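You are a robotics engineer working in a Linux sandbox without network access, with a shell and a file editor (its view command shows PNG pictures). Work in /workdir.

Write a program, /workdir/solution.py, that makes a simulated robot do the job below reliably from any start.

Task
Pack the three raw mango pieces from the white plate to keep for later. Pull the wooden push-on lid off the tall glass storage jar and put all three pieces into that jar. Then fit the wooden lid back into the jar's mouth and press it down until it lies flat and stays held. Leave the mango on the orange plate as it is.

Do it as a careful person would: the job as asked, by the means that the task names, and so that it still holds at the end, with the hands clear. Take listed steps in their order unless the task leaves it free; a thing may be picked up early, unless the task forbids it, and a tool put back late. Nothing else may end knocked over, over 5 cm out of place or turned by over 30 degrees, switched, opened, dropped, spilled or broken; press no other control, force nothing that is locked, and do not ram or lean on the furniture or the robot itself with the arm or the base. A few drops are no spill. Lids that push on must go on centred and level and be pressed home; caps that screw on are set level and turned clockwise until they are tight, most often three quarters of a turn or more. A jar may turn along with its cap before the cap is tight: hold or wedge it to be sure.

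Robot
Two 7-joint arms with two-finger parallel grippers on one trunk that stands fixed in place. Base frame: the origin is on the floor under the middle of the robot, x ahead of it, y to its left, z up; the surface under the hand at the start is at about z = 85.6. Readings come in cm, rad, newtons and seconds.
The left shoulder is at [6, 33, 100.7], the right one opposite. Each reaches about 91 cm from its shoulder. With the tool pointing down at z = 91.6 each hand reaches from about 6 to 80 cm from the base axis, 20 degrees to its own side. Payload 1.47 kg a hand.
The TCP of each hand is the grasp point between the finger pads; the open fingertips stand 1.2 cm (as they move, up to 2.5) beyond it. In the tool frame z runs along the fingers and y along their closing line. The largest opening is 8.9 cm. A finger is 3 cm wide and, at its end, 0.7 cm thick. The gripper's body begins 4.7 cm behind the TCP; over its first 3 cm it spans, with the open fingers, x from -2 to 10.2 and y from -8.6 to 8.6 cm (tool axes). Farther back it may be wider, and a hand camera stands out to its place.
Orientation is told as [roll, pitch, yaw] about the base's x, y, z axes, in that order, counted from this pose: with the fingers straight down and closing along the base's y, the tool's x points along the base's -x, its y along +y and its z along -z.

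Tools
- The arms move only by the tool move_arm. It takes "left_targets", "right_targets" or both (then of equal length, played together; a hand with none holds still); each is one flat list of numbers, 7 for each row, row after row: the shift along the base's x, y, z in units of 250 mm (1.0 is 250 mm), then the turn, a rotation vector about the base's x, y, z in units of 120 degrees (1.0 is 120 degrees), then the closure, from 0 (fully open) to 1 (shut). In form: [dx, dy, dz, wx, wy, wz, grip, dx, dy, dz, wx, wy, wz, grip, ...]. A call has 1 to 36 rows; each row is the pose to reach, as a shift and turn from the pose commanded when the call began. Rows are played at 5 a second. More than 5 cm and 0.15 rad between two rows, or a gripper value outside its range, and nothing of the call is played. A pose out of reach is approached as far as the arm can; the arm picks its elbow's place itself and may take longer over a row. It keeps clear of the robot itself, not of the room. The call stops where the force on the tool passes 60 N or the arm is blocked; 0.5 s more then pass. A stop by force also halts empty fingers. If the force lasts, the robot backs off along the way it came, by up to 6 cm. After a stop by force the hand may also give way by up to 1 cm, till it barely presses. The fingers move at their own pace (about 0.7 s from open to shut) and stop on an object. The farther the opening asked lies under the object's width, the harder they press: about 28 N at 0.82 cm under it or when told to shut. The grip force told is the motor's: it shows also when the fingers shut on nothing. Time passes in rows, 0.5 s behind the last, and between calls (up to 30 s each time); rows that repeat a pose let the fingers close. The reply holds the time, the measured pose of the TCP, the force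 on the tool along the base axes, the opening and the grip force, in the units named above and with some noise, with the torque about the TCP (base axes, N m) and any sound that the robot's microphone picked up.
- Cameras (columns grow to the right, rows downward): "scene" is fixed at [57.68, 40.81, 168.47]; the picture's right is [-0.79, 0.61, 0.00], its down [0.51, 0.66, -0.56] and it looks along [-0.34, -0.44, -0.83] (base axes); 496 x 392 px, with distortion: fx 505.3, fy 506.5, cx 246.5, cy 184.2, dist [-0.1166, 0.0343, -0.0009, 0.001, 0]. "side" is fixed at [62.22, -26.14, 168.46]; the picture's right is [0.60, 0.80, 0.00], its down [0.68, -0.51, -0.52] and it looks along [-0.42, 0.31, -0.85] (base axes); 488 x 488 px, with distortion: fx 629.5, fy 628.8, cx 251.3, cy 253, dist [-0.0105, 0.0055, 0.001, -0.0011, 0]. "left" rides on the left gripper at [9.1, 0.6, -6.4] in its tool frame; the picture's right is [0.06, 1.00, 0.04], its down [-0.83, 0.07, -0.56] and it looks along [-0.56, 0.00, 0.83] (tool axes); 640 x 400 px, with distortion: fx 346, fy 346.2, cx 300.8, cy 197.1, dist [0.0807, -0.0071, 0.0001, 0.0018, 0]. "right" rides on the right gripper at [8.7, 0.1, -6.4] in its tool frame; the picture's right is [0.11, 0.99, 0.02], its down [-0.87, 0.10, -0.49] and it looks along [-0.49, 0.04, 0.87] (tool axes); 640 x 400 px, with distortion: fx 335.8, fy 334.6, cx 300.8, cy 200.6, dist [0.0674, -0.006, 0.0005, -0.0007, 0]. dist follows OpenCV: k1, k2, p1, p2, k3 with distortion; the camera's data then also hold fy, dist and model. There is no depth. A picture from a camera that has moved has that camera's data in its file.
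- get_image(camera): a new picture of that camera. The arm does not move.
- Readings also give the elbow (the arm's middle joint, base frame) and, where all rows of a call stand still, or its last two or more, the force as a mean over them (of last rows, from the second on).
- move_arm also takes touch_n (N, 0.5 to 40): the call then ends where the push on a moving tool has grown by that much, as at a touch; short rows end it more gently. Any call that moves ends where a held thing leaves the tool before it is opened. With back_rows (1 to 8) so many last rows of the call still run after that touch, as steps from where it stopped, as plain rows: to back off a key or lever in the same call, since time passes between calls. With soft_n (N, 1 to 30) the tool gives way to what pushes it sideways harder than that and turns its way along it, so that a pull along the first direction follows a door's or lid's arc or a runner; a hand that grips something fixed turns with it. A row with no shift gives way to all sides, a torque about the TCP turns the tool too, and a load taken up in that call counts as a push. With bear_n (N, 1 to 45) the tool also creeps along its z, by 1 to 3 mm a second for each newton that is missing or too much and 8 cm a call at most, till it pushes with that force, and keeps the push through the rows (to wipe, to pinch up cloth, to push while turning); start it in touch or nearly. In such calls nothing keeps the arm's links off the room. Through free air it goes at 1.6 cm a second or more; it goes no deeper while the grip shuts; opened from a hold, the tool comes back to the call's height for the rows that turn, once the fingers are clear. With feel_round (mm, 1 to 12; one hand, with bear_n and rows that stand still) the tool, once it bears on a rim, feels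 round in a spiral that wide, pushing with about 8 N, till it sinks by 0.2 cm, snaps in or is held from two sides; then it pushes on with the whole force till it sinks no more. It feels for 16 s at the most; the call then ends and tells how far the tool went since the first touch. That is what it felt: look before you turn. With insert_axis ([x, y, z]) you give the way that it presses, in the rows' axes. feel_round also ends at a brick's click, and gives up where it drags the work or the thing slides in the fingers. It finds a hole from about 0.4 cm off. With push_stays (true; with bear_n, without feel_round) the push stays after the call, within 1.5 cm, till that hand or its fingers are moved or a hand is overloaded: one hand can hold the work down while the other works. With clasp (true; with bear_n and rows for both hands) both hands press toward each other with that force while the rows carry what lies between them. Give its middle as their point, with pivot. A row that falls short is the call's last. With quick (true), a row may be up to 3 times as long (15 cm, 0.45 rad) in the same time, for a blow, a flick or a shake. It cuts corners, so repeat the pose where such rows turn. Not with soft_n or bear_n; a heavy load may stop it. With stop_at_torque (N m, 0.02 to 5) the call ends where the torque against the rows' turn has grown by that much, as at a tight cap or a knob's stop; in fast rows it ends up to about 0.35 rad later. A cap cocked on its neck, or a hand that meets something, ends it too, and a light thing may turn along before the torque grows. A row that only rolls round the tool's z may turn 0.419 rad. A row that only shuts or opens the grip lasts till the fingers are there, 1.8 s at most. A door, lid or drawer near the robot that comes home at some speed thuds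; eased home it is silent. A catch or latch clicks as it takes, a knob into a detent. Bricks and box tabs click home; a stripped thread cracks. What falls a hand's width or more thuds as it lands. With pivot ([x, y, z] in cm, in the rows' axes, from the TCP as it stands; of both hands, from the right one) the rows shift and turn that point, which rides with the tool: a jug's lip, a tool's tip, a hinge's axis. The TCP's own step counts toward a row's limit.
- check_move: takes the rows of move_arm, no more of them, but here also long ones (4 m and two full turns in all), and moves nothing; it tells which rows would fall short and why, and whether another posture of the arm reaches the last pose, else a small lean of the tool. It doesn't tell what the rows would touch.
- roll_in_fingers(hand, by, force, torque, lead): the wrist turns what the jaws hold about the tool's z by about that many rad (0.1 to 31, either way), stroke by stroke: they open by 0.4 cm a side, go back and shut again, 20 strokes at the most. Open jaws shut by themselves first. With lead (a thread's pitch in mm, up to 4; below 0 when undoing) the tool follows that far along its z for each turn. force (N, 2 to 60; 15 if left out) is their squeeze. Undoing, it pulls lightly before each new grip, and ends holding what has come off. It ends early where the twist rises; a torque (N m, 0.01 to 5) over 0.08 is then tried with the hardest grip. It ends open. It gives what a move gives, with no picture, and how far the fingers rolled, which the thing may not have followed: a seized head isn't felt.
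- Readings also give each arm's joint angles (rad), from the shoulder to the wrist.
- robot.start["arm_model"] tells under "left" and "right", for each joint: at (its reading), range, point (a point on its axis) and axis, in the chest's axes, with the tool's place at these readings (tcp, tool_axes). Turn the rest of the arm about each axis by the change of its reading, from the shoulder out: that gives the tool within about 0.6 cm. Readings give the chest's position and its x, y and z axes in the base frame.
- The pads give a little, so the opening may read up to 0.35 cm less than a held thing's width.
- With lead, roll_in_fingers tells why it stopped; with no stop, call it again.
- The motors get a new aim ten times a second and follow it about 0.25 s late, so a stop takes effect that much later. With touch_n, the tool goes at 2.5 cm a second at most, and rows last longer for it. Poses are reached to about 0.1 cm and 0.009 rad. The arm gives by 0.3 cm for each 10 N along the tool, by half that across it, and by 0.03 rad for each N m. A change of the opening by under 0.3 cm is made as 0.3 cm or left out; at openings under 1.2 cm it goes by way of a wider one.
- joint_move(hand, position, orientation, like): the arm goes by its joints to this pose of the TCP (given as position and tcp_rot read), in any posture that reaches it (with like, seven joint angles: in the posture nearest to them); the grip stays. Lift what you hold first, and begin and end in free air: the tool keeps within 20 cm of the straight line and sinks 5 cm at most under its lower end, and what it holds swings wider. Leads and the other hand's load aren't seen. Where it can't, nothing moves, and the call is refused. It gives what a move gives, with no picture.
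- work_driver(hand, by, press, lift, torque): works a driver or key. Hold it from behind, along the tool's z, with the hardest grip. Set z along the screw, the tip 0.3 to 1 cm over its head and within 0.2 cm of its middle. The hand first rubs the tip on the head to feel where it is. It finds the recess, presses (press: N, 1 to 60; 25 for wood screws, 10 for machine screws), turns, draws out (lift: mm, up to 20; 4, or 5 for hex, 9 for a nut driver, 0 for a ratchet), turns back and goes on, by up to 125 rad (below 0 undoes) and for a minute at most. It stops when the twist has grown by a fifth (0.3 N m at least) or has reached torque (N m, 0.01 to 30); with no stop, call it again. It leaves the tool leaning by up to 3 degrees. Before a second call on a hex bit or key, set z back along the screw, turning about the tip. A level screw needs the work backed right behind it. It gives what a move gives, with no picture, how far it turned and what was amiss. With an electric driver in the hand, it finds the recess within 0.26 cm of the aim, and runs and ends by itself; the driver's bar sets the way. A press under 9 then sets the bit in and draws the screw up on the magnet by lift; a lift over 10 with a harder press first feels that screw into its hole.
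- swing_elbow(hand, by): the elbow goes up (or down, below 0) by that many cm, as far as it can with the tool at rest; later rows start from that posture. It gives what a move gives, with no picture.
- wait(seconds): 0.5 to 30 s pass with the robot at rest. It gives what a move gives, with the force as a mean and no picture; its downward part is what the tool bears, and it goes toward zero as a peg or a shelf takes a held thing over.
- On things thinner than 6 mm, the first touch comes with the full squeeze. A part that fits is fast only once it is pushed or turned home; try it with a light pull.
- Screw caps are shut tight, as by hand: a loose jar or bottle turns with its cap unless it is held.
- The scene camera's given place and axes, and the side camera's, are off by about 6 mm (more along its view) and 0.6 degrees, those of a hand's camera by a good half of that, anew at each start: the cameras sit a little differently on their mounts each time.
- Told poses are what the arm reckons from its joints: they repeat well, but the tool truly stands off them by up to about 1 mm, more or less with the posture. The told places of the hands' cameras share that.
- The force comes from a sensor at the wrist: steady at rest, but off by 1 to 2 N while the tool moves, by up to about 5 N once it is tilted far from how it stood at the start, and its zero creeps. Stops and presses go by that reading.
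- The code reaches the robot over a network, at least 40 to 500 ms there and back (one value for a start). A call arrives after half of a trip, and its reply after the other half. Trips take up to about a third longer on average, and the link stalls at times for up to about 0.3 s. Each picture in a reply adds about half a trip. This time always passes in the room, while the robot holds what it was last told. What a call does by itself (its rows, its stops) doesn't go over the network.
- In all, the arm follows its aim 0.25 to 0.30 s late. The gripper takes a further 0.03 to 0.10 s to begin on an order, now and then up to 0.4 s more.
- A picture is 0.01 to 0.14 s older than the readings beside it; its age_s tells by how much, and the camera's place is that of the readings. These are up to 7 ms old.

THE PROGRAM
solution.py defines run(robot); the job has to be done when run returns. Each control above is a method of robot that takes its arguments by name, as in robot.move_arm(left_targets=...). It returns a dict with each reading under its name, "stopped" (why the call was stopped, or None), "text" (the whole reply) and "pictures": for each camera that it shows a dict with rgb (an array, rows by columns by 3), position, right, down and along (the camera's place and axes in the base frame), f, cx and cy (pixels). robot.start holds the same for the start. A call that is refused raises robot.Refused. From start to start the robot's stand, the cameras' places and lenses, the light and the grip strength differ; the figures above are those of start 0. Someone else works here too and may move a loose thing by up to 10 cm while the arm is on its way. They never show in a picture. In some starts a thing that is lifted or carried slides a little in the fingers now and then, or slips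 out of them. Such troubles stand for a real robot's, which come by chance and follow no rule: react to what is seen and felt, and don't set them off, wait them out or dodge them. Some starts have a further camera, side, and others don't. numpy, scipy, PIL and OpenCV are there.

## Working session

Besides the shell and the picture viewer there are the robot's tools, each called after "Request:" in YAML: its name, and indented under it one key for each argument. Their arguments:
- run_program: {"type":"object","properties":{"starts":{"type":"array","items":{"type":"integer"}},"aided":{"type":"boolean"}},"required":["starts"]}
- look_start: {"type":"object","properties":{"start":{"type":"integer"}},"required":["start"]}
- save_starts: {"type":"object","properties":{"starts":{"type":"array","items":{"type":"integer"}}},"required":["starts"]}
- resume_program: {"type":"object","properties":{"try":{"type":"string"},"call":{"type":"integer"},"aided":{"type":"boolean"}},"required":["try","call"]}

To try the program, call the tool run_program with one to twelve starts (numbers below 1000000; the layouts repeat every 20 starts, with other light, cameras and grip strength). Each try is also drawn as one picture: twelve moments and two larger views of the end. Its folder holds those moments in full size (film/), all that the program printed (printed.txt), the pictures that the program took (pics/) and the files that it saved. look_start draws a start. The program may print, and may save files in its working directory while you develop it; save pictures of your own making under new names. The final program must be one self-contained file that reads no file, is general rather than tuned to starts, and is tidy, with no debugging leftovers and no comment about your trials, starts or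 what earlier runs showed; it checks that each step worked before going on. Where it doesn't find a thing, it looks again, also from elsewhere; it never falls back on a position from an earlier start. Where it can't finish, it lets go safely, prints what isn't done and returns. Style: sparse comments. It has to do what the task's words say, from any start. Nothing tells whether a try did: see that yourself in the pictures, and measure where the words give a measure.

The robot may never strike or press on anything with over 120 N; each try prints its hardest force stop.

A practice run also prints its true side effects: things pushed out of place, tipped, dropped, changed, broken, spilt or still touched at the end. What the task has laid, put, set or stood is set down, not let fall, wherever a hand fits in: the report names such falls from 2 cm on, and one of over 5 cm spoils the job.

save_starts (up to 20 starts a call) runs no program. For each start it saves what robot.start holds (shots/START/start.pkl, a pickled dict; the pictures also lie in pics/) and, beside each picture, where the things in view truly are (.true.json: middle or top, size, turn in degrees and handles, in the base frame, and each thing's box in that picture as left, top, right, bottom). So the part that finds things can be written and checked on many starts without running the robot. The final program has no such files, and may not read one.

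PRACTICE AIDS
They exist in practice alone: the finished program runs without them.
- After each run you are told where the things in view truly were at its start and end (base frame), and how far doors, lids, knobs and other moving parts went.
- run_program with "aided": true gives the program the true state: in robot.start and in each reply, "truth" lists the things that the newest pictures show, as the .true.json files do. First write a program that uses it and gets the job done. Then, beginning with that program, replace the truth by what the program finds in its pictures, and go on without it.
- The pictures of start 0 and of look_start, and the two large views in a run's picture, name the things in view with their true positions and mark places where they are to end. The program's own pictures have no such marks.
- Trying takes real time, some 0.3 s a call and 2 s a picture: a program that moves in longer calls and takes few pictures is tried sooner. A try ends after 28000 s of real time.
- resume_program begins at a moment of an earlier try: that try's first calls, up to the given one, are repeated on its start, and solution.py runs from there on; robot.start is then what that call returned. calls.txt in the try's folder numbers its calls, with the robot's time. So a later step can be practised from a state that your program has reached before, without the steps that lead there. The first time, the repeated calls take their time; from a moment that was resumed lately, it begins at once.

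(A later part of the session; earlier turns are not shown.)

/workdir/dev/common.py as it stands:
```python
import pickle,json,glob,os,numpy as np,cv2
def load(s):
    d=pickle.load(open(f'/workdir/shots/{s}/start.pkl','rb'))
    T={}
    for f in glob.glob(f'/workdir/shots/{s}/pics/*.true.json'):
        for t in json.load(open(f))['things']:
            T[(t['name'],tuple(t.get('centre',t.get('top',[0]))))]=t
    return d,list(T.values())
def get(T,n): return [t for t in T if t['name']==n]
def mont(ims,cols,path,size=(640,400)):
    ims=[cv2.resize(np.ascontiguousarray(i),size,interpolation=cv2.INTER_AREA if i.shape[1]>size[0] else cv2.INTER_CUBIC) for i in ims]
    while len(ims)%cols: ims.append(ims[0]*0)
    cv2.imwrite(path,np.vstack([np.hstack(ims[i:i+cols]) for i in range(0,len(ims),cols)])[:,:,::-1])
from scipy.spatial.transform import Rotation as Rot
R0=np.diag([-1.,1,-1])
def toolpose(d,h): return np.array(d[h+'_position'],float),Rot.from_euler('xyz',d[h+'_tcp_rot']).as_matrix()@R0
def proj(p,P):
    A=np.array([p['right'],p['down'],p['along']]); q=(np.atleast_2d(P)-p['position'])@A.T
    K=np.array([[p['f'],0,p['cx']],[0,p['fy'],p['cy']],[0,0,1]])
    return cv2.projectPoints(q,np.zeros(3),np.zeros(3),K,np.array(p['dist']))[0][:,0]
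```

View /tmp/a.png

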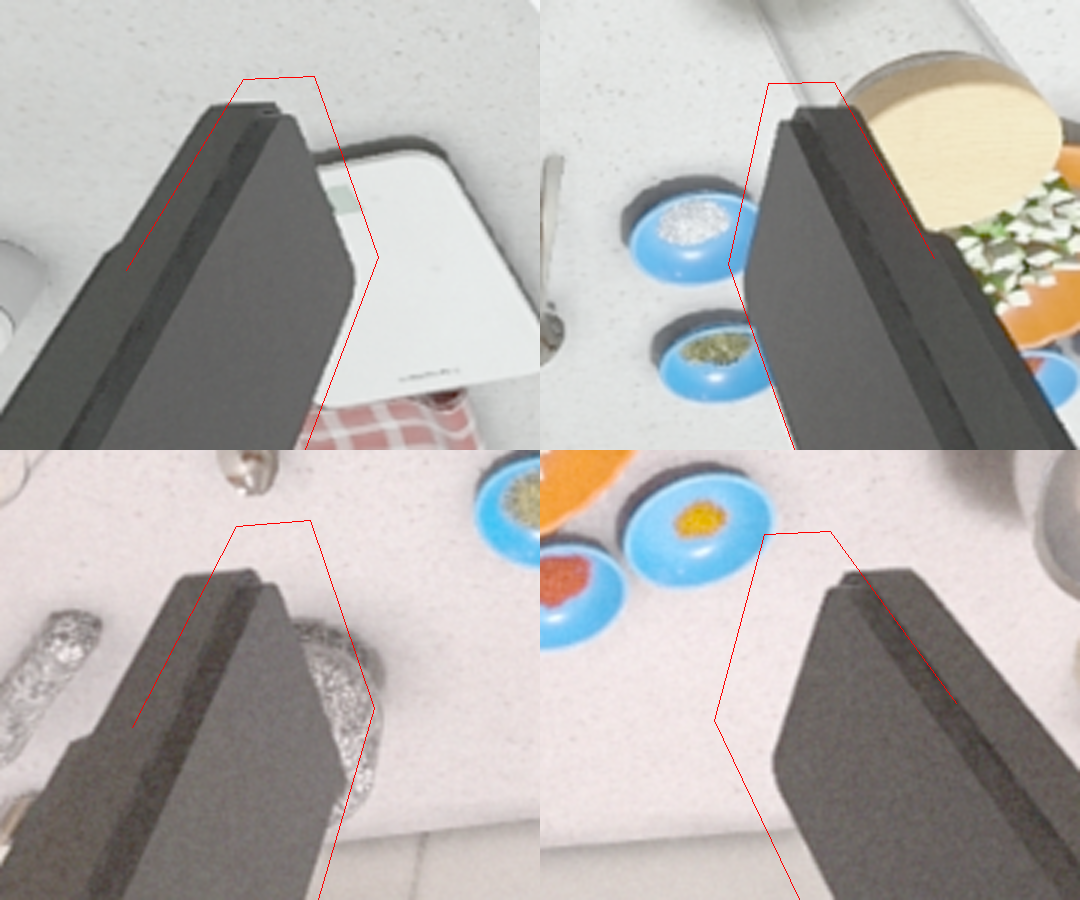

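```bash
cd /workdir/dev; cat > p0_head.py <<'E'
"""Pack the mango pieces from the white plate into the storage jar and shut it.

The left hand holds the jar from the side; the right hand works from above.
Lengths are in cm, angles in degrees, forces in N.
"""
import cv2
import numpy as np
from scipy import ndimage
from scipy.optimize import least_squares
from scipy.spatial.transform import Rotation

UP = np.array([0.0, 0.0, 1.0])
TOOL_DOWN = np.diag([-1.0, 1.0, -1.0])
SHOULDER = {"left": np.array([6.0, 33.0, 100.7]), "right": np.array([6.0, -33.0, 100.7])}
FULL_OPEN = 8.9

# Nominal sizes: first guesses, refined by sight and touch.
COUNTER_Z = 85.6
JAR_HEIGHT = 13.0
LID_RADIUS = 4.25
LID_DISC = 1.6
LID_HEIGHT = 2.5
PLATE_RADIUS = 10.0

# Outline of an open finger as its own camera sees it: (x, y beyond the pad, z) in the tool frame.
FINGER_EDGES = [
    ((1.6, 0.7, -0.5), (1.6, 0.7, 0.85)),
    ((1.6, 0.6, 1.1), (1.6, 0.25, 1.1)),
    ((1.1, 0.0, 1.1), (-1.0, 0.0, 1.1)),
    ((-1.5, 0.0, 0.7), (-1.5, 0.0, -1.2)),
]


class Failed(Exception):
    """A step could not be completed."""


# ---------------------------------------------------------------- geometry

def at(point, z):
    return np.array([point[0], point[1], z], float)


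def heading(azimuth):
    return np.array([np.cos(np.radians(azimuth)), np.sin(np.radians(azimuth)), 0.0])


def azimuth_of(vector):
    return float(np.degrees(np.arctan2(vector[1], vector[0])))


def apart(a, b):
    return float(np.hypot(a[0] - b[0], a[1] - b[1]))


def ring(centre, radius, count):
    angles = np.linspace(0, 2 * np.pi, count, endpoint=False)
    return centre + radius * np.c_[np.cos(angles), np.sin(angles), np.zeros(count)]


def unit(vectors):
    return vectors / np.linalg.norm(vectors, axis=-1, keepdims=True)

E
cat > p1_view.py <<'E'

# ---------------------------------------------------------------- cameras

class View:
    """One picture with its camera model; fix is a correction (shift, turn) in camera axes."""

    def __init__(self, picture, fix=np.zeros(6)):
        self.rgb = np.asarray(picture["rgb"], np.float32)
        self.height, self.width = self.rgb.shape[:2]
        axes = np.array([picture["right"], picture["down"], picture["along"]], float).T
        self.position = np.array(picture["position"], float) + axes @ fix[:3]
        self.axes = axes @ Rotation.from_rotvec(fix[3:]).as_matrix()
        self.focal = np.array([picture["f"], picture.get("fy", picture["f"])], float)
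        self.centre = np.array([picture["cx"], picture["cy"]], float)
        self.dist = np.array(picture.get("dist", np.zeros(5)), float)

    def distort(self, xy):
        k1, k2, p1, p2, k3 = self.dist
        x, y = xy[..., 0], xy[..., 1]
        r2 = np.minimum(x * x + y * y, 3.0)
        gain = 1 + r2 * (k1 + r2 * (k2 + r2 * k3))
        return np.stack([x * gain + 2 * p1 * x * y + p2 * (r2 + 2 * x * x),
                         y * gain + 2 * p2 * x * y + p1 * (r2 + 2 * y * y)], -1)

    def project(self, points):
        local = (points - self.position) @ self.axes
        xy = np.clip(local[..., :2] / np.maximum(local[..., 2:], 1e-3), -5, 5)
        return self.distort(xy) * self.focal + self.centre

    def rays(self, pixels):
        seen = (np.asarray(pixels, float) - self.centre) / self.focal
        xy = seen.copy()
        for _ in range(12):
            xy += 0.9 * (seen - self.distort(xy))
        return unit(np.concatenate([xy, np.ones_like(xy[..., :1])], -1)) @ self.axes.T

    def on_plane(self, pixels, z):
        rays = self.rays(pixels)
        return self.position + rays * (z - self.position[2]) / np.minimum(rays[..., 2:], -1e-3)

    def shows(self, pixels, margin=2):
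        limit = np.array([self.width, self.height]) - 1 - margin
        return ((pixels >= margin) & (pixels <= limit)).all(-1)

    def colours(self, blur):
        """Brightness, redness and yellowness; the last two are zero on grey."""
        rgb = cv2.GaussianBlur(self.rgb, (0, 0), blur)
        logs = np.log(rgb + 6)
        bright = rgb.mean(2)
        red, yellow = logs[..., 0] - logs[..., 1], logs[..., 1] - logs[..., 2]
        grey = (abs(red) < 0.15) & (abs(yellow) < 0.22) & (bright > 70) & (rgb.max(2) < 248)
        if grey.any():
            red, yellow = red - np.median(red[grey]), yellow - np.median(yellow[grey])
        return bright, red, yellow


def sample(image, pixels):
    return ndimage.map_coordinates(image, [pixels[..., 1], pixels[..., 0]], order=1, mode="nearest")


def steepest_rise(image, pixels, normals, span):
    """Along each normal: the pixel where the image rises fastest, and the size of that step."""
    steps = np.arange(-span - 2, span + 2.01, 0.25)
    lines = sample(image, pixels[:, None] + steps[:, None] * normals[:, None])
    slope = ndimage.gaussian_filter1d(lines, 3, axis=1, order=1)
    best = slope[:, 8:-8].argmax(1) + 8
    rows = np.arange(len(pixels))
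    return pixels + steps[best, None] * normals, lines[rows, best + 8] - lines[rows, best - 8]


def finger_outline(opening, edges=FINGER_EDGES):
    """Points on both fingers' outlines, the outline's direction there, and the finger's side."""
    points, tangents, sides = [], [], []
    for side in (-1, 1):
        for edge in edges:
            a, b = (np.array(edge) + [0, opening / 2, 0]) * [1, side, 1]
            count = 4 + int(6 * np.linalg.norm(b - a))
            points += list(np.linspace(a, b, count))
            tangents += [side * unit(b - a)] * count
            sides += [side] * count
    return np.array(points), np.array(tangents), np.array(sides)


def calibrate(picture, tcp, axes, opening):
    """Correct a hand camera's pose by its open fingers. Returns the fix and the share that fits."""
    points, tangents, sides = finger_outline(opening)
    points, tangents = tcp + points @ axes.T, tangents @ axes.T
    view = View(picture)
    grey = cv2.GaussianBlur(view.rgb.max(2), (0, 0), 0.7)
    pixels = view.project(points)
    normals = unit(view.project(points + 0.01 * tangents) - pixels)[:, ::-1] * [-1, 1]

    found = pixels.copy()
    light = np.clip(grey, 20, 100)
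    shifts = np.mgrid[-50:51:2, -50:51:2].reshape(2, -1).T
    for side in (-1, 1):
        own = sides == side
        moved = pixels[own] + shifts[:, None]
        inner = np.maximum(sample(light, moved - 4 * normals[own]), sample(light, moved - 9 * normals[own]))
        contrast = (sample(light, moved + 4 * normals[own]) - inner) * view.shows(moved)
        found[own] += shifts[contrast.sum(1).argmax()]

    def misfit(fix):
        return ((View(picture, fix).project(points) - found) * normals).sum(1)

    spread = np.array([0.3] * 3 + [0.002] * 3)
    fix, good = np.zeros(6), view.shows(found)
    for span in (7, 4, 3, 3):
        fix = least_squares(lambda f: np.r_[misfit(f)[good], 0.5 * f / spread], fix,
                            loss="soft_l1", f_scale=0.5, x_scale=spread).x
        found, step = steepest_rise(grey, View(picture, fix).project(points), normals, span)
        good = view.shows(found, 4) & (step > 20)
    calibrate.dbg = (found, normals, good)
    return fix, (good & (abs(misfit(fix)) < 1)).sum() / max(view.shows(found, 4).sum(), 60)

E
cat > fitfing.py <<'E'
from common import *
import time
exec(open('p0_head.py').read()); exec(open('p1_view.py').read())
S=sorted(int(s) for s in os.listdir('../shots'))
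data=[]
for s in S:
    d,T=load(s)
    for h in('left','right'):
        p=d['pictures'][h]; p['rgb']=p['rgb'].astype(np.float32); t,R=toolpose(d,h); t0=time.time()
        fix,q=calibrate(p,t,R,d[h+'_width']); data.append((p,t,R,fix,*calibrate.dbg,q,s,h))
print(time.time()-t0)
F=np.array([x[3] for x in data]); print('fix mean',F.mean(0).round(4),'sd',F.std(0).round(4)); print('q',np.sort([x[7] for x in data]).round(2)[[0,1,2,3,5,10,40]])
def edges(m): return [((1.6,m[0],-.5),(1.6,m[1],.85)),((1.6,.6,m[2]),(1.6,.25,m[2])),((1.1,0,m[3]),(-1,0,m[4])),((m[5],0,.7),(m[6],0,-1.2))]
E=FINGER_EDGES; m=np.array([E[0][0][1],E[0][1][1],E[1][0][2],E[2][0][2],E[2][1][2],E[3][0][0],E[3][1][0]])
spread=np.array([.3]*3+[.004]*3)
def res(m,f,x):
    p,t,R,_,found,n,good=x[:7]
    P=[]
    for side in(-1,1):
        for e,e0 in zip(edges(m),E):
            a,b=(np.array(e)+[0,4.445,0])*[1,side,1]; a0,b0=(np.array(e0)+[0,4.445,0])*[1,side,1]; P+=list(np.linspace(a,b,4+int(6*np.linalg.norm(b0-a0))))
    return np.r_[((View(p,f).project(t+np.array(P)@R.T)-found)*n).sum(1)[good],f/spread]
for it in range(6):
    H=np.zeros((7,7));g=np.zeros(7);keep=[];allr=[]
    for i,x in enumerate(data):
        r=res(m,F[i],x); w=1/np.sqrt(1+(r/.5)**2); w[-6:]=1; allr+=list(r[:-6])
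        Jm=np.array([(res(m+1e-5*e,F[i],x)-r)/1e-5 for e in np.eye(7)]).T*w[:,None]
        Jf=np.array([(res(m,F[i]+1e-6*e,x)-r)/1e-6 for e in np.eye(6)]).T*w[:,None]
        Pi=np.linalg.pinv(Jf); A=Jm-Jf@Pi@Jm; H+=A.T@A; g+=A.T@(r*w); keep.append((Pi,Jm,r*w))
    dm=-np.linalg.solve(H,g); m=m+dm
    for i,(Pi,Jm,r) in enumerate(keep): F[i]-=Pi@(r+Jm@dm)
print(m.round(3),np.median(np.abs(allr)),F.mean(0).round(4),F.std(0).round(4))
E
python3 fitfing.py
```

```text
0.07692980766296387
fix mean [ 8.600e-03 -1.039e-01  3.650e-02 -5.000e-04  1.000e-04  8.000e-04] sd [0.2158 0.2108 0.5222 0.0008 0.0015 0.004 ]
q [0.6  0.62 0.66 0.67 0.69 0.7  0.78]
[ 0.672  0.668  0.954  1.094  1.09  -1.472 -1.474] 0.10176033303201026 [ 0.0034 -0.0479  0.0262  0.0001  0.0003  0.0002] [0.2162 0.2007 0.5214 0.0007 0.0014 0.0036]
```

```bash
cd /workdir/dev; python3 - <<'E'
s=open('p0_head.py').read()
a=s.index("    ((1.6, 0.7, -0.5)"); b=s.index("]\n\n\nclass Failed")
s=s[:a]+"""    ((1.57, 0.67, -0.5), (1.57, 0.67, 0.8)),
    ((1.57, 0.58, 0.96), (1.57, 0.25, 0.96)),
    ((1.1, 0.0, 1.1), (-1.0, 0.0, 1.1)),
    ((-1.5, 0.0, 0.7), (-1.5, 0.0, -1.2)),
"""+s[b:]
open('p0_head.py','w').write(s)
E
sed -i 's/spread = np.array(\[0.3\] \* 3 + \[0.002\] \* 3)/spread = np.array([0.2, 0.2, 0.5, 0.002, 0.002, 0.003])/' p1_view.py; python3 fitfing.py
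cat > col.py <<'E'
from common import *
exec(open('p0_head.py').read()); exec(open('p1_view.py').read())
S=sorted(int(s) for s in os.listdir('../shots'))
out={}
for s in S:
    d,T=load(s)
    for h,p in d['pictures'].items():
        v=View(p); C=np.stack(v.colours(1.),-1)
        for n in['lid','pickle jar lid']:
            for t in get(T,n):
                uv=v.project(ring(at(t['centre'],t['foot_top_z'][1]),2,12))
                if v.shows(uv).all():
                    c=np.median(C[uv[:,1].astype(int),uv[:,0].astype(int)],0)
                    if c[2]>.15: out.setdefault(n,[]).append([*c,c[0]/np.median(C[...,0]),c[1]/c[2]])
        m=(C[...,1]>.5)&(C[...,2]>.6)&(C[...,0]>60)
        if m.sum()>1500: c=np.median(C[m],0); out.setdefault('orange',[]).append([*c,0,c[1]/c[2]])
for n,o in out.items(): print(n,len(o)); print(np.percentile(o,[0,5,50,95,100],axis=0).T.round(2))
E
python3 col.py
```

```text
0.06876039505004883
fix mean [ 0.0019 -0.0212  0.0567  0.0003  0.0005  0.0003] sd [0.2157 0.2026 0.5214 0.0008 0.0018 0.0042]
q [0.89 0.89 0.9  0.91 0.91 0.93 0.97]
[ 0.67   0.667  0.931  1.073  1.07  -1.474 -1.476] 0.06789554636813355 [ 0.0034 -0.0359  0.0099  0.0001  0.0003  0.0002] [0.2156 0.2008 0.5225 0.0007 0.0015 0.0036]
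lid 147
[[ 8.9090e+01  1.0695e+02  1.8251e+02  2.1633e+02  2.3449e+02]
 [-6.0000e-02  4.0000e-02  1.3000e-01  1.9000e-01  2.3000e-01]
 [ 1.6000e-01  2.8000e-01  3.7000e-01  5.0000e-01  6.0000e-01]
 [ 5.2000e-01  7.5000e-01  1.1800e+00  1.5100e+00  1.6900e+00]
 [-2.1000e-01  1.4000e-01  3.4000e-01  4.9000e-01  6.1000e-01]]
pickle jar lid 58
[[4.8500e+01 5.9330e+01 8.4260e+01 1.1749e+02 2.1380e+02]
 [4.0000e-02 1.3000e-01 1.7000e-01 2.1000e-01 2.2000e-01]
 [4.0000e-01 4.4000e-01 5.8000e-01 6.9000e-01 7.5000e-01]
 [3.2000e-01 3.5000e-01 5.3000e-01 7.7000e-01 1.6100e+00]
 [9.0000e-02 2.1000e-01 2.9000e-01 4.1000e-01 4.9000e-01]]
orange 112
[[ 83.49  90.77 108.42 124.88 136.09]
 [  0.6    0.63   0.71   0.78   0.83]
 [  0.71   0.83   1.29   2.04   2.39]
 [  0.     0.     0.     0.     0.  ]
 [  0.29   0.34   0.55   0.86   1.02]]
```

```bash
cd /workdir/dev; sed -i 's/0.58, 0.96), (1.57, 0.25, 0.96/0.58, 0.94), (1.57, 0.25, 0.94/; s/((1.1, 0.0, 1.1), (-1.0, 0.0, 1.1))/((1.1, 0.0, 1.08), (-1.0, 0.0, 1.08))/; s/((-1.5, 0.0, 0.7), (-1.5, 0.0, -1.2))/((-1.48, 0.0, 0.7), (-1.48, 0.0, -1.2))/' p0_head.py
cat >> p0_head.py <<'E'

def tip_length(opening):
    """How far the fingertips stand beyond the TCP; they swing forward as they shut."""
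    return float(np.sqrt(5.5 ** 2 - (opening / 2 - 0.9) ** 2) - 3.06)

E
python3 - <<'E'
s=open('p1_view.py').read()
s=s.replace("""np.zeros(5)), float)
""","""np.zeros(5)), float)
        self.hidden = np.zeros((self.height, self.width), np.uint8)
""")
s=s.replace("""        return ((pixels >= margin) & (pixels <= limit)).all(-1)
""","""        inside = ((pixels >= margin) & (pixels <= limit)).all(-1)
        index = np.clip(pixels, 0, limit).astype(int)
        return inside & (self.hidden[index[..., 1], index[..., 0]] == 0)

    def hide(self, points):
        if ((points - self.position) @ self.axes[:, 2]).min() > 0.5:
            cv2.fillConvexPoly(self.hidden, cv2.convexHull(self.project(points).astype(np.int32)), 1)

    def hide_fingers(self, tcp, axes, opening):
        tip = tip_length(opening)
        profile = [(-0.15, tip + 0.1), (0.9, tip + 0.1), (1.4, tip - 2), (-0.15, tip - 5.5), (1.6, tip - 5.5)]
        knuckle = [(0, tip - 3.5), (2.2, tip - 3.5), (4, tip - 5.5), (0, tip - 5.5)]
        for side in (-1, 1):
            for part in (profile, knuckle):
                corners = [(x, side * (opening / 2 + y), z) for y, z in part for x in (-1.7, 1.7)]
                self.hide(tcp + np.array(corners) @ axes.T)
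""")
open('p1_view.py','w').write(s)
E
cat > p2_lid.py <<'E'

# ---------------------------------------------------------------- the lid

# Side of the wooden disc with its rounded edge: (depth under the top, radius less the full one).
LID_PROFILE = np.array([(0, -0.2), (0.06, -0.06), (0.2, 0), (0.55, 0), (0.9, 0), (1.25, 0), (LID_DISC - 0.1, 0)])


def woodiness(view):
    bright, red, yellow = view.colours(0.8)
    tint = np.clip(yellow + np.clip(red, -0.1, 0.2), 0, 0.7)
    return tint * np.clip((0.5 - red) / 0.2, 0, 1) * np.clip((bright - 25) / 25, 0, 1)


def lid_misfit(origins, rays, top, radius):
    """How far each ray passes outside the lid, in about pixels."""
    reach = (top[2] - LID_PROFILE[:, 0] - origins[:, 2:]) / np.minimum(rays[:, 2:], -0.02)
    offset = origins[:, None, :2] + reach[..., None] * rays[:, None, :2] - top[:2]
    distance = np.linalg.norm(offset, axis=2) + 1e-9
    outward = (offset * rays[:, None, :2]).sum(2) / distance
    slant = abs(rays[:, 2:]) / np.hypot(outward, rays[:, 2:])
    gap = ((distance - radius - LID_PROFILE[:, 1]) * slant).min(1)
    return 330 * gap / np.linalg.norm(origins - top, axis=1)


def lid_edges(view, wood, top, radius, span):
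    """Rays to the wood's edge near where the lid should show, and how much of it is in view."""
    circles = np.vstack([ring(top - depth * UP, radius + less, 60) for depth, less in LID_PROFILE])
    hull = cv2.convexHull(view.project(circles).astype(np.float32))[:, 0].astype(float)
    hull = np.vstack([hull, hull[:1]])
    length = np.r_[0, np.linalg.norm(np.diff(hull, axis=0), axis=1).cumsum()]
    places = np.linspace(0, length[-1], 100, endpoint=False)
    pixels = np.c_[np.interp(places, length, hull[:, 0]), np.interp(places, length, hull[:, 1])]
    inward = unit(np.roll(pixels, -1, 0) - np.roll(pixels, 1, 0) + 1e-9)[:, ::-1] * [-1, 1]
    usable = view.shows(pixels, 4)
    if unit(view.position - top)[2] < 0.5:
        # Seen from low down, the plug shows under the disc.
        usable &= inward[:, 1] > -0.4
    found, step = steepest_rise(wood, pixels, inward, span)
    return view.rays(found[usable & (step > 0.06)]), usable.sum()


def fit_lid(views, top, radius, spans=(8, 4, 3), free_radius=False):
    """Fit the lid's outline in the views. Returns its top's middle, radius and the share that fits."""
    woods = [woodiness(view) for view in views]
    state = np.r_[top, radius]
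    stiffness = 5 if free_radius else 1e4
    for span in spans:
        edges = [lid_edges(view, wood, state[:3], state[3], span) for view, wood in zip(views, woods)]
        rays = np.vstack([e[0] for e in edges])
        origins = np.vstack([np.tile(view.position, (len(e[0]), 1)) for view, e in zip(views, edges)])
        if len(rays) < 20:
            return top, radius, 0.0

        def cost(s):
            misfit = lid_misfit(origins, rays, s[:3], s[3])
            return np.r_[softened(misfit, span / 4), stiffness * (s[3] - radius)]

        state = least_squares(cost, state, max_nfev=25).x
    close = abs(lid_misfit(origins, rays, state[:3], state[3])) < 1.8
    return state[:3], state[3], close.sum() / max(sum(e[1] for e in edges), 55 * len(views))


def lid_candidates(view, radius):
    """Wood-coloured discs of the lid's shape, as (top, share that fits, relative brightness)."""
    wood = woodiness(view)
    bright = view.rgb.mean(2)
    compass = ring(np.zeros(3), 1, 48)[:, :2]
    result = []
    for level in (0.2, 0.36):
        mask = cv2.morphologyEx((wood > level).astype(np.uint8), cv2.MORPH_CLOSE, np.ones((3, 3)))
        depth = cv2.distanceTransform(np.pad(mask, 1), cv2.DIST_L2, 5)[1:-1, 1:-1].copy()
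        for _ in range(8):
            _, size, _, seed = cv2.minMaxLoc(depth)
            if size < 10:
                break
            cv2.circle(depth, seed, int(2.2 * size), 0, -1)
            if any(np.linalg.norm(view.project(top) - seed) < size for top, _, _ in result):
                continue
            lines = np.array(seed) + np.arange(0, 3 * size)[:, None] * compass[:, None]
            lengths = (sample(mask.astype(np.float32), lines) < 0.5).argmax(1)
            border = lines[np.arange(len(lines)), lengths]
            usable = (lengths > 0) & view.shows(border)
            if usable.sum() < 20:
                continue
            rays = view.rays(border[usable])
            origins = np.tile(view.position, (len(rays), 1))
            spread = np.percentile(np.linalg.norm(rays - view.rays(seed), axis=1), 75)
            guess = view.position + view.rays(seed) * radius / spread + 0.7 * UP
            guess = least_squares(lambda t: softened(lid_misfit(origins, rays, t, radius), 2), guess, max_nfev=25).x
            if np.median(abs(lid_misfit(origins, rays, guess, radius))) > 3:
                continue
            top, _, share = fit_lid([view], guess, radius, spans=(5, 3))
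            if share > 0.65:
                patch = sample(bright, np.array(seed) + 0.6 * size * compass)
                result.append((top, share, np.median(patch) / np.percentile(bright, 75)))
    return result

E
cat >> p0_head.py <<'E'

def softened(misfit, scale):
    """Residuals whose squares give a Cauchy loss."""
    return np.sign(misfit) * scale * np.sqrt(np.log1p((misfit / scale) ** 2))

E
cat >> common.py <<'E'
np.set_printoptions(suppress=True,linewidth=200,precision=2)
import time
def parts(g):
    for f in sorted(glob.glob('/workdir/dev/p[0-9]_*.py')): exec(compile(open(f).read(),f,'exec'),g)
S=sorted(int(s) for s in os.listdir('/workdir/shots'))
E
cat > tlid.py <<'E'
from common import *
parts(globals())
err=[];e2=[];gold=[];FX={}
for s in S:
    d,T=load(s); t=(get(T,'lid') or get(load(s%20)[1],'lid'))[0]; true=at(t['centre'],t['foot_top_z'][1]); vs=[]
    for h in('left','right'):
        p=d['pictures'][h]; tp,R=toolpose(d,h); fix,q=calibrate(p,tp,R,8.89); v=View(p,fix); v.hide_fingers(tp,R,8.89); FX[s,h]=fix
        t0=time.time(); c=lid_candidates(v,4.25); dt=time.time()-t0
        hit=[x for x in c if apart(x[0],true)<3]
        gold+=[[*(x[0]-true),x[1],x[2]] for x in c if apart(x[0],true)>=3]
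        if hit: err.append([*(hit[0][0]-true),hit[0][1],hit[0][2],dt]); vs.append(v); g=hit[0][0]
        else: print('miss',s,h,v.project(true))
    if len(vs)==2:
        top,r,q=fit_lid(vs,g,4.25,free_radius=True); e2.append([*(top-true),r,q])
pickle.dump(FX,open('fx.pkl','wb'))
for o in(err,e2,gold): print(len(o)); print(np.percentile(o,[0,10,50,90,100],axis=0))
E
python3 tlid.py
cat > top.py <<'E'
from common import *
parts(globals())
FX=pickle.load(open('fx.pkl','rb')); ims=[]
for s in [0,11,12,13,1,15]:
    d,T=load(s); j=get(T,'glass storage jar')[0]; z=j['foot_top_z'][0]
    X,Y=np.meshgrid(np.arange(100,0,-.25),np.arange(80,-70,-.25),indexing='ij'); P=np.stack([X,Y,X*0+z],-1); im=np.zeros(X.shape+(3,),np.uint8)
    for h in('scene','left','right'):
        v=View(d['pictures'][h],FX.get((s,h),np.zeros(6)))
        if h!='scene': v.hide_fingers(*toolpose(d,h),8.89)
        uv=v.project(P).astype(np.float32); m=v.shows(uv)&((Y<j['centre'][1]-6)|(h!='right')); im[m]=cv2.remap(v.rgb,uv[...,0],uv[...,1],1)[m]
    im[::40]//=2; im[:,::40]//=2
    f=lambda p:(int((80-p[1])*4),int((100-p[0])*4))
    for p in(j['centre'],(6,33),(6,-33)): cv2.circle(im,f(p),17,(255,0,0),1)
    cv2.putText(im,str(s),(5,25),0,1,(255,0,0),2); ims.append(im)
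mont(ims,2,'/tmp/a.png',(600,400))
E
python3 top.py
```

```text
miss 15 right [476.32 399.3 ]
miss 55 right [501.14 353.08]
miss 75 right [483.92 339.38]
miss 1015 left [297.8 370.8]
miss 2001 right [521.43 285.94]
miss 10015 right [498.52 314.46]
74
[[-1.94 -0.95 -1.43  0.65  0.47  0.09]
 [ 0.02 -0.21 -0.64  0.89  0.66  0.1 ]
 [ 0.24 -0.03 -0.38  1.    0.93  0.16]
 [ 0.49  0.3   0.06  1.    1.08  0.46]
 [ 1.53  0.44  1.63  1.    1.17  0.73]]
34
[[-0.35 -0.16 -0.35  4.14  0.74]
 [-0.06 -0.07 -0.29  4.17  0.86]
 [ 0.11  0.01 -0.11  4.2   0.98]
 [ 0.3   0.11  0.09  4.25  1.  ]
 [ 0.88  0.17  0.22  4.35  1.  ]]
93
[[-21.21 -54.82 -62.88   0.65   0.23]
 [ 17.45 -32.21 -23.18   0.73   0.33]
 [ 22.57 -29.29  -5.94   1.     0.45]
 [ 55.22  67.21  -4.94   1.     0.67]
 [130.85 130.83  -2.27   1.     0.75]]
```

View /tmp/a.png

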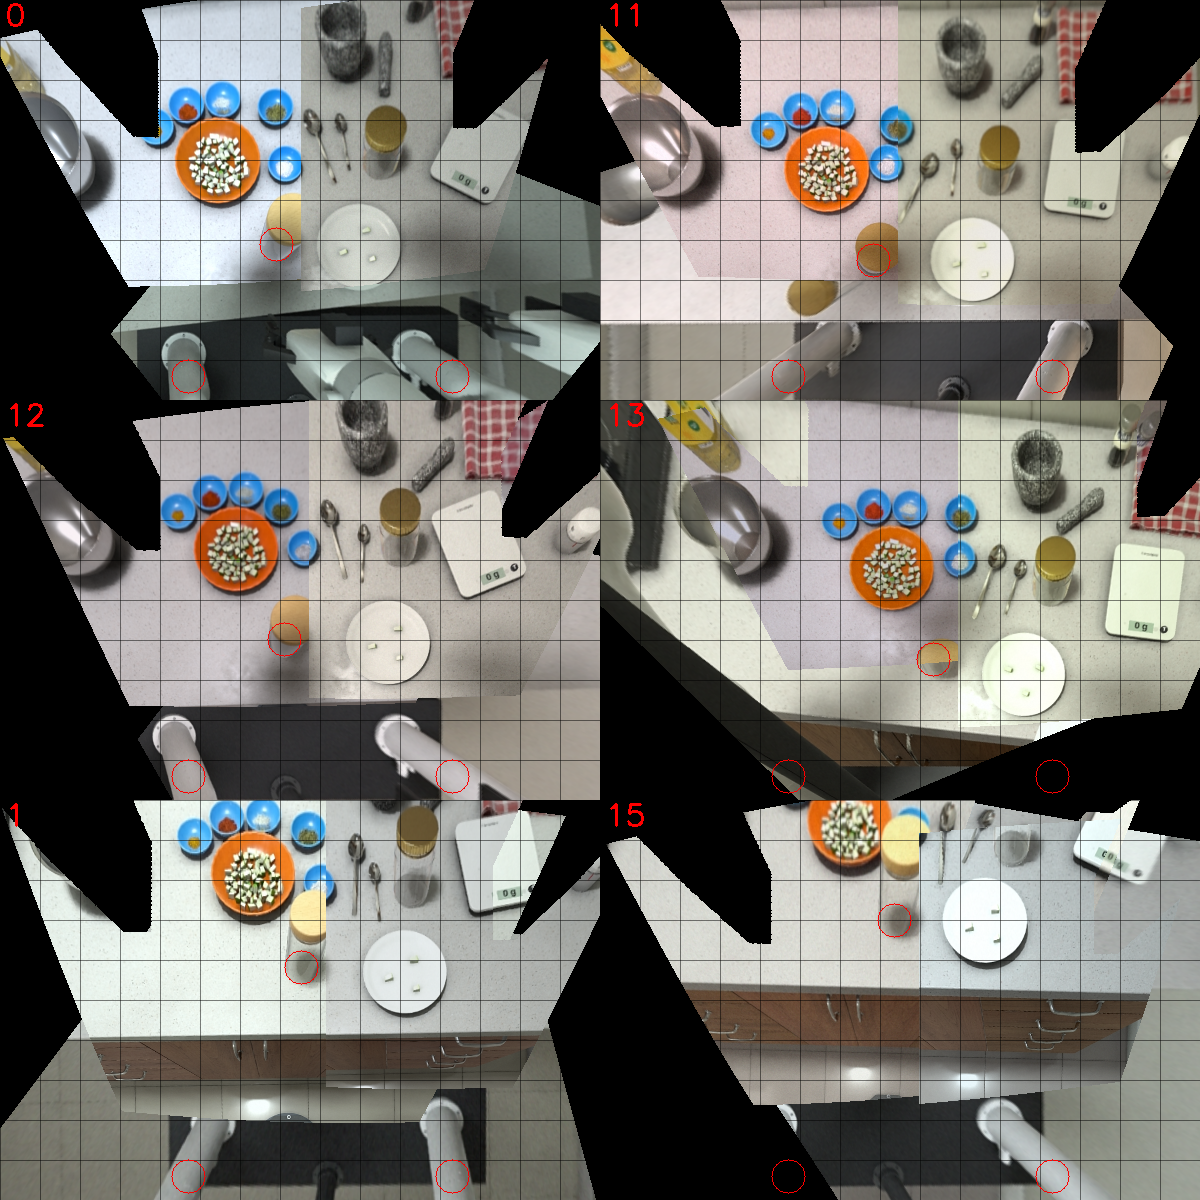

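```bash
cd /workdir/dev; cat > tlid2.py <<'E'
from common import *
parts(globals())
FX=pickle.load(open('fx.pkl','rb')); vs=[]; true=np.array([39.0,11.0,98.6]); ims=[]
for n in [0,2,3,4,5,6,10]:
    r,s=pickle.load(open(glob.glob(f'../runs/003_start0/p{n:02d}_*')[0],'rb')); h,p=list(r['pictures'].items())[0]
    fix,q=calibrate(p,*toolpose(s,h),s[h+'_width'])
    v=View(p,FX[0,h]); v.hide_fingers(*toolpose(s,h),s[h+'_width']); vs.append(v)
    top,rad,qq=fit_lid([v],true,4.25); print(n,(fix-FX[0,h])*[1,1,1,57,57,57],round(q,2),'|',top-true,round(qq,2))
    if n in(0,3):
        im=cv2.resize(p['rgb'],None,fx=3,fy=3,interpolation=cv2.INTER_CUBIC)
        rays,_=lid_edges(v,woodiness(v),top,rad,4)
        for u in v.project(v.position+rays): cv2.circle(im,tuple(((u+.5)*3).astype(int)),1,(255,0,0),-1)
        c=(v.project(true-.5*UP)*3).astype(int); c[1]=max(c[1],300); ims.append(im[c[1]-300:c[1]+300,c[0]-360:c[0]+360])
mont(ims,2,'/tmp/a.png',(720,600))
top,rad,q=fit_lid(vs[:5],true,4.25,free_radius=True); print(top-true,rad,q)
top,rad,q=fit_lid([vs[0],vs[4]],true,4.25,free_radius=True); print(top-true,rad,q)
E=[lid_edges(v,woodiness(v),*fit_lid([v],true,4.25)[:2],3)[0] for v in vs]
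def cost(x):
    global LID_PROFILE
    a=np.radians([0,22,45,68,90]); f=x[1]; g=.2
    LID_PROFILE=np.r_[np.c_[f*(1-np.cos(a)),-f*(1-np.sin(a))],[(.7,x[3]*.3),(1,x[3]*.6),(x[2],x[3])]]
    return np.concatenate([softened(lid_misfit(np.tile(v.position,(len(e),1)),e,true+x[5+3*i:8+3*i],x[0])-x[4],1) for i,(v,e) in enumerate(zip(vs,E))]+[x[5:]*10])
x=least_squares(cost,np.r_[4.25,.2,1.5,0,0,np.zeros(21)]).x; print(x[:5]); print(x[5:].reshape(-1,3))
E
python3 tlid2.py
```

```text
0 [-0.06  0.02 -0.07  0.07 -0.01 -0.09] 0.97 | [-0.03 -0.16 -0.06] 0.95
2 [-0.04  0.    0.02 -0.02  0.03  0.  ] 0.91 | [ 0.14 -0.09 -0.41] 1.0
3 [-0.04  0.02  0.05  0.02 -0.   -0.03] 0.83 | [ 0.02 -0.15 -0.18] 1.0
4 [-0.06 -0.01 -0.   -0.    0.03 -0.06] 0.51 | [-0.11 -0.17 -0.37] 1.0
5 [-0.02 -0.02 -0.02 -0.04  0.03 -0.1 ] 0.96 | [-0.03  0.04 -0.13] 0.95
6 [-0.06  0.02 -0.01 -0.02 -0.   -0.06] 0.91 | [-0.05 -0.01 -0.2 ] 0.86
10 [0.26 0.   0.04 0.02 0.04 2.79] 0.37 | [-0.04  0.04 -0.18] 0.75
[-0.   -0.07 -0.04] 4.189313995841475 0.9128540305010894
[-0.04 -0.03 -0.04] 4.2241759832650825 0.949685534591195
[ 4.24  0.41  1.64 -0.03 -0.17]
[[-0.08  0.01  0.01]
 [ 0.04 -0.09 -0.06]
 [ 0.01 -0.07  0.04]
 [-0.01 -0.15 -0.02]
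 [-0.01 -0.03  0.08]
 [-0.03 -0.09  0.01]
 [-0.02 -0.02 -0.02]]
```

View /tmp/a.png

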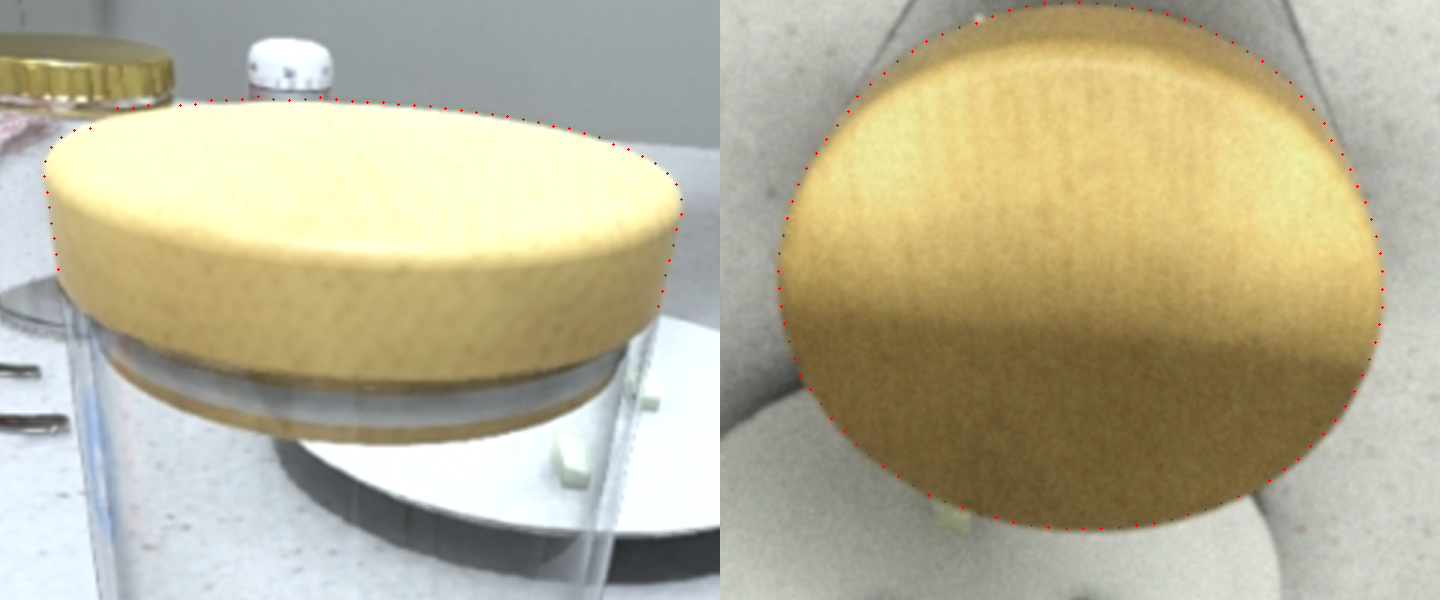

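```bash
cd /workdir/dev; python3 - <<'E'
s=open('p2_lid.py').read()
a=s.index("LID_PROFILE = "); b=s.index("\n",a)
s=s[:a]+"""LID_PROFILE = np.array([(0, -0.4), (0.03, -0.25), (0.12, -0.12), (0.25, -0.03),
                        (0.4, 0), (0.8, 0), (1.2, 0), (LID_DISC, -0.02)])"""+s[b:]
open('p2_lid.py','w').write(s)
E
sed -i 's/LID_RADIUS = 4.25/LID_RADIUS = 4.24/' p0_head.py
cat > p3_plate.py <<'E'

# ---------------------------------------------------------------- the counter and the plate

CELL = 0.25


def floor_grid(middle, half_size, z):
    steps = np.arange(-half_size, half_size, CELL)
    x, y = np.meshgrid(middle[0] + steps, middle[1] + steps, indexing="ij")
    return np.stack([x, y, np.full_like(x, z)], -1)


def from_above(view, grid, blur):
    """The view's colour channels laid out on a level grid, and where the grid is in sight."""
    pixels = view.project(grid).astype(np.float32)
    maps = [cv2.remap(channel, pixels[..., 0], pixels[..., 1], cv2.INTER_LINEAR, borderMode=cv2.BORDER_REPLICATE)
            for channel in view.colours(blur)]
    return (*maps, view.shows(pixels))


def average(image, kernel):
    return cv2.filter2D(image.astype(np.float32), -1, kernel.astype(np.float32), borderType=cv2.BORDER_CONSTANT)


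def find_plate(view, near, counter_z):
    """The best round, white, plate-sized rim. Returns its middle and a score up to 1."""
    grid = floor_grid(near, 48, counter_z + 1.9)
    bright, red, yellow, seen = from_above(view, grid, 0.8)
    gx, gy = np.gradient(cv2.GaussianBlur(np.log(bright + 10), (0, 0), 0.7))
    weight = seen / (gx * gx + gy * gy + 0.012 ** 2)
    white = seen & (abs(red) < 0.13) & (abs(yellow) < 0.17) & (bright > 0.75 * np.median(view.rgb))

    dx, dy = np.mgrid[-48:49, -48:49] * CELL
    distance, angle = np.hypot(dx, dy), np.arctan2(dy, dx)
    score = np.zeros_like(bright)
    for radius in PLATE_RADIUS * np.array([0.93, 0.96, 0.99, 1.02, 1.05]):
        rim = np.exp(-0.5 * ((distance - radius) / 0.18) ** 2)
        rim /= rim.sum()
        along = (average((gx * gx - gy * gy) * weight, rim * np.cos(2 * angle))
                 + average(2 * gx * gy * weight, rim * np.sin(2 * angle)))
        score = np.maximum(score, along / np.maximum(average(seen, rim), 0.6))
    disc = distance < 0.85 * PLATE_RADIUS
    score *= average(white, disc) > 0.7 * average(seen, disc) + 1
    best = np.unravel_index(score.argmax(), score.shape)
    return at(grid[best], counter_z), float(score[best])

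E
cat > tpl.py <<'E'
from common import *
parts(globals())
FX=pickle.load(open('fx.pkl','rb')); o=[]; ims=[]
for s in S:
    d,T=load(s); j=get(T,'glass storage jar')[0]; z=j['foot_top_z'][0]
    pcs=np.array([t['centre'] for t in get(T,'raw mango piece') if t['centre'][1]<j['centre'][1]-10]); true=pcs.mean(0)
    for h in('left','right'):
        v=View(d['pictures'][h],FX[s,h]); v.hide_fingers(*toolpose(d,h),8.89); t0=time.time()
        c,q=find_plate(v,j['centre'],z)
        if apart(c,true)>1.5: print(s,h,'wrong',round(q,2),v.project(true))
        else: o.append([apart(c,true),q,time.time()-t0])
        u=v.project(true).astype(int)
        if h=='right' and u[1]>50:
            b,r,y=v.colours(.8); sl=np.s_[u[1]-50:u[1]+50,u[0]-60:u[0]+60]
            f=lambda a:np.repeat(np.clip(128+800*(a[sl]-np.median(a[sl])),0,255)[...,None],3,2)
            ims.append((np.median(b[sl]),np.hstack([v.rgb[sl],f(y),f(-r)]).astype(np.uint8)))
print(np.percentile(o,[0,10,50,90,100],axis=0))
ims.sort(key=lambda x:-x[0]); print([int(i[0]) for i in ims])
mont([i[1] for i in ims[:6]+ims[8::5][:4]],2,'/tmp/a.png',(720,200))
E
python3 tpl.py
```

```text
1015 left wrong 0.61 [145.08 298.91]
[[0.16 0.52 0.1 ]
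 [0.33 0.82 0.11]
 [0.58 0.95 0.11]
 [0.85 0.97 0.12]
 [1.22 0.98 0.13]]
[254, 252, 250, 250, 248, 247, 247, 246, 246, 243, 242, 241, 240, 239, 239, 238, 237, 237, 237, 235, 235, 235, 234, 233, 230, 230, 226, 226, 226, 223, 223, 223, 221, 214, 202, 201, 191]
```

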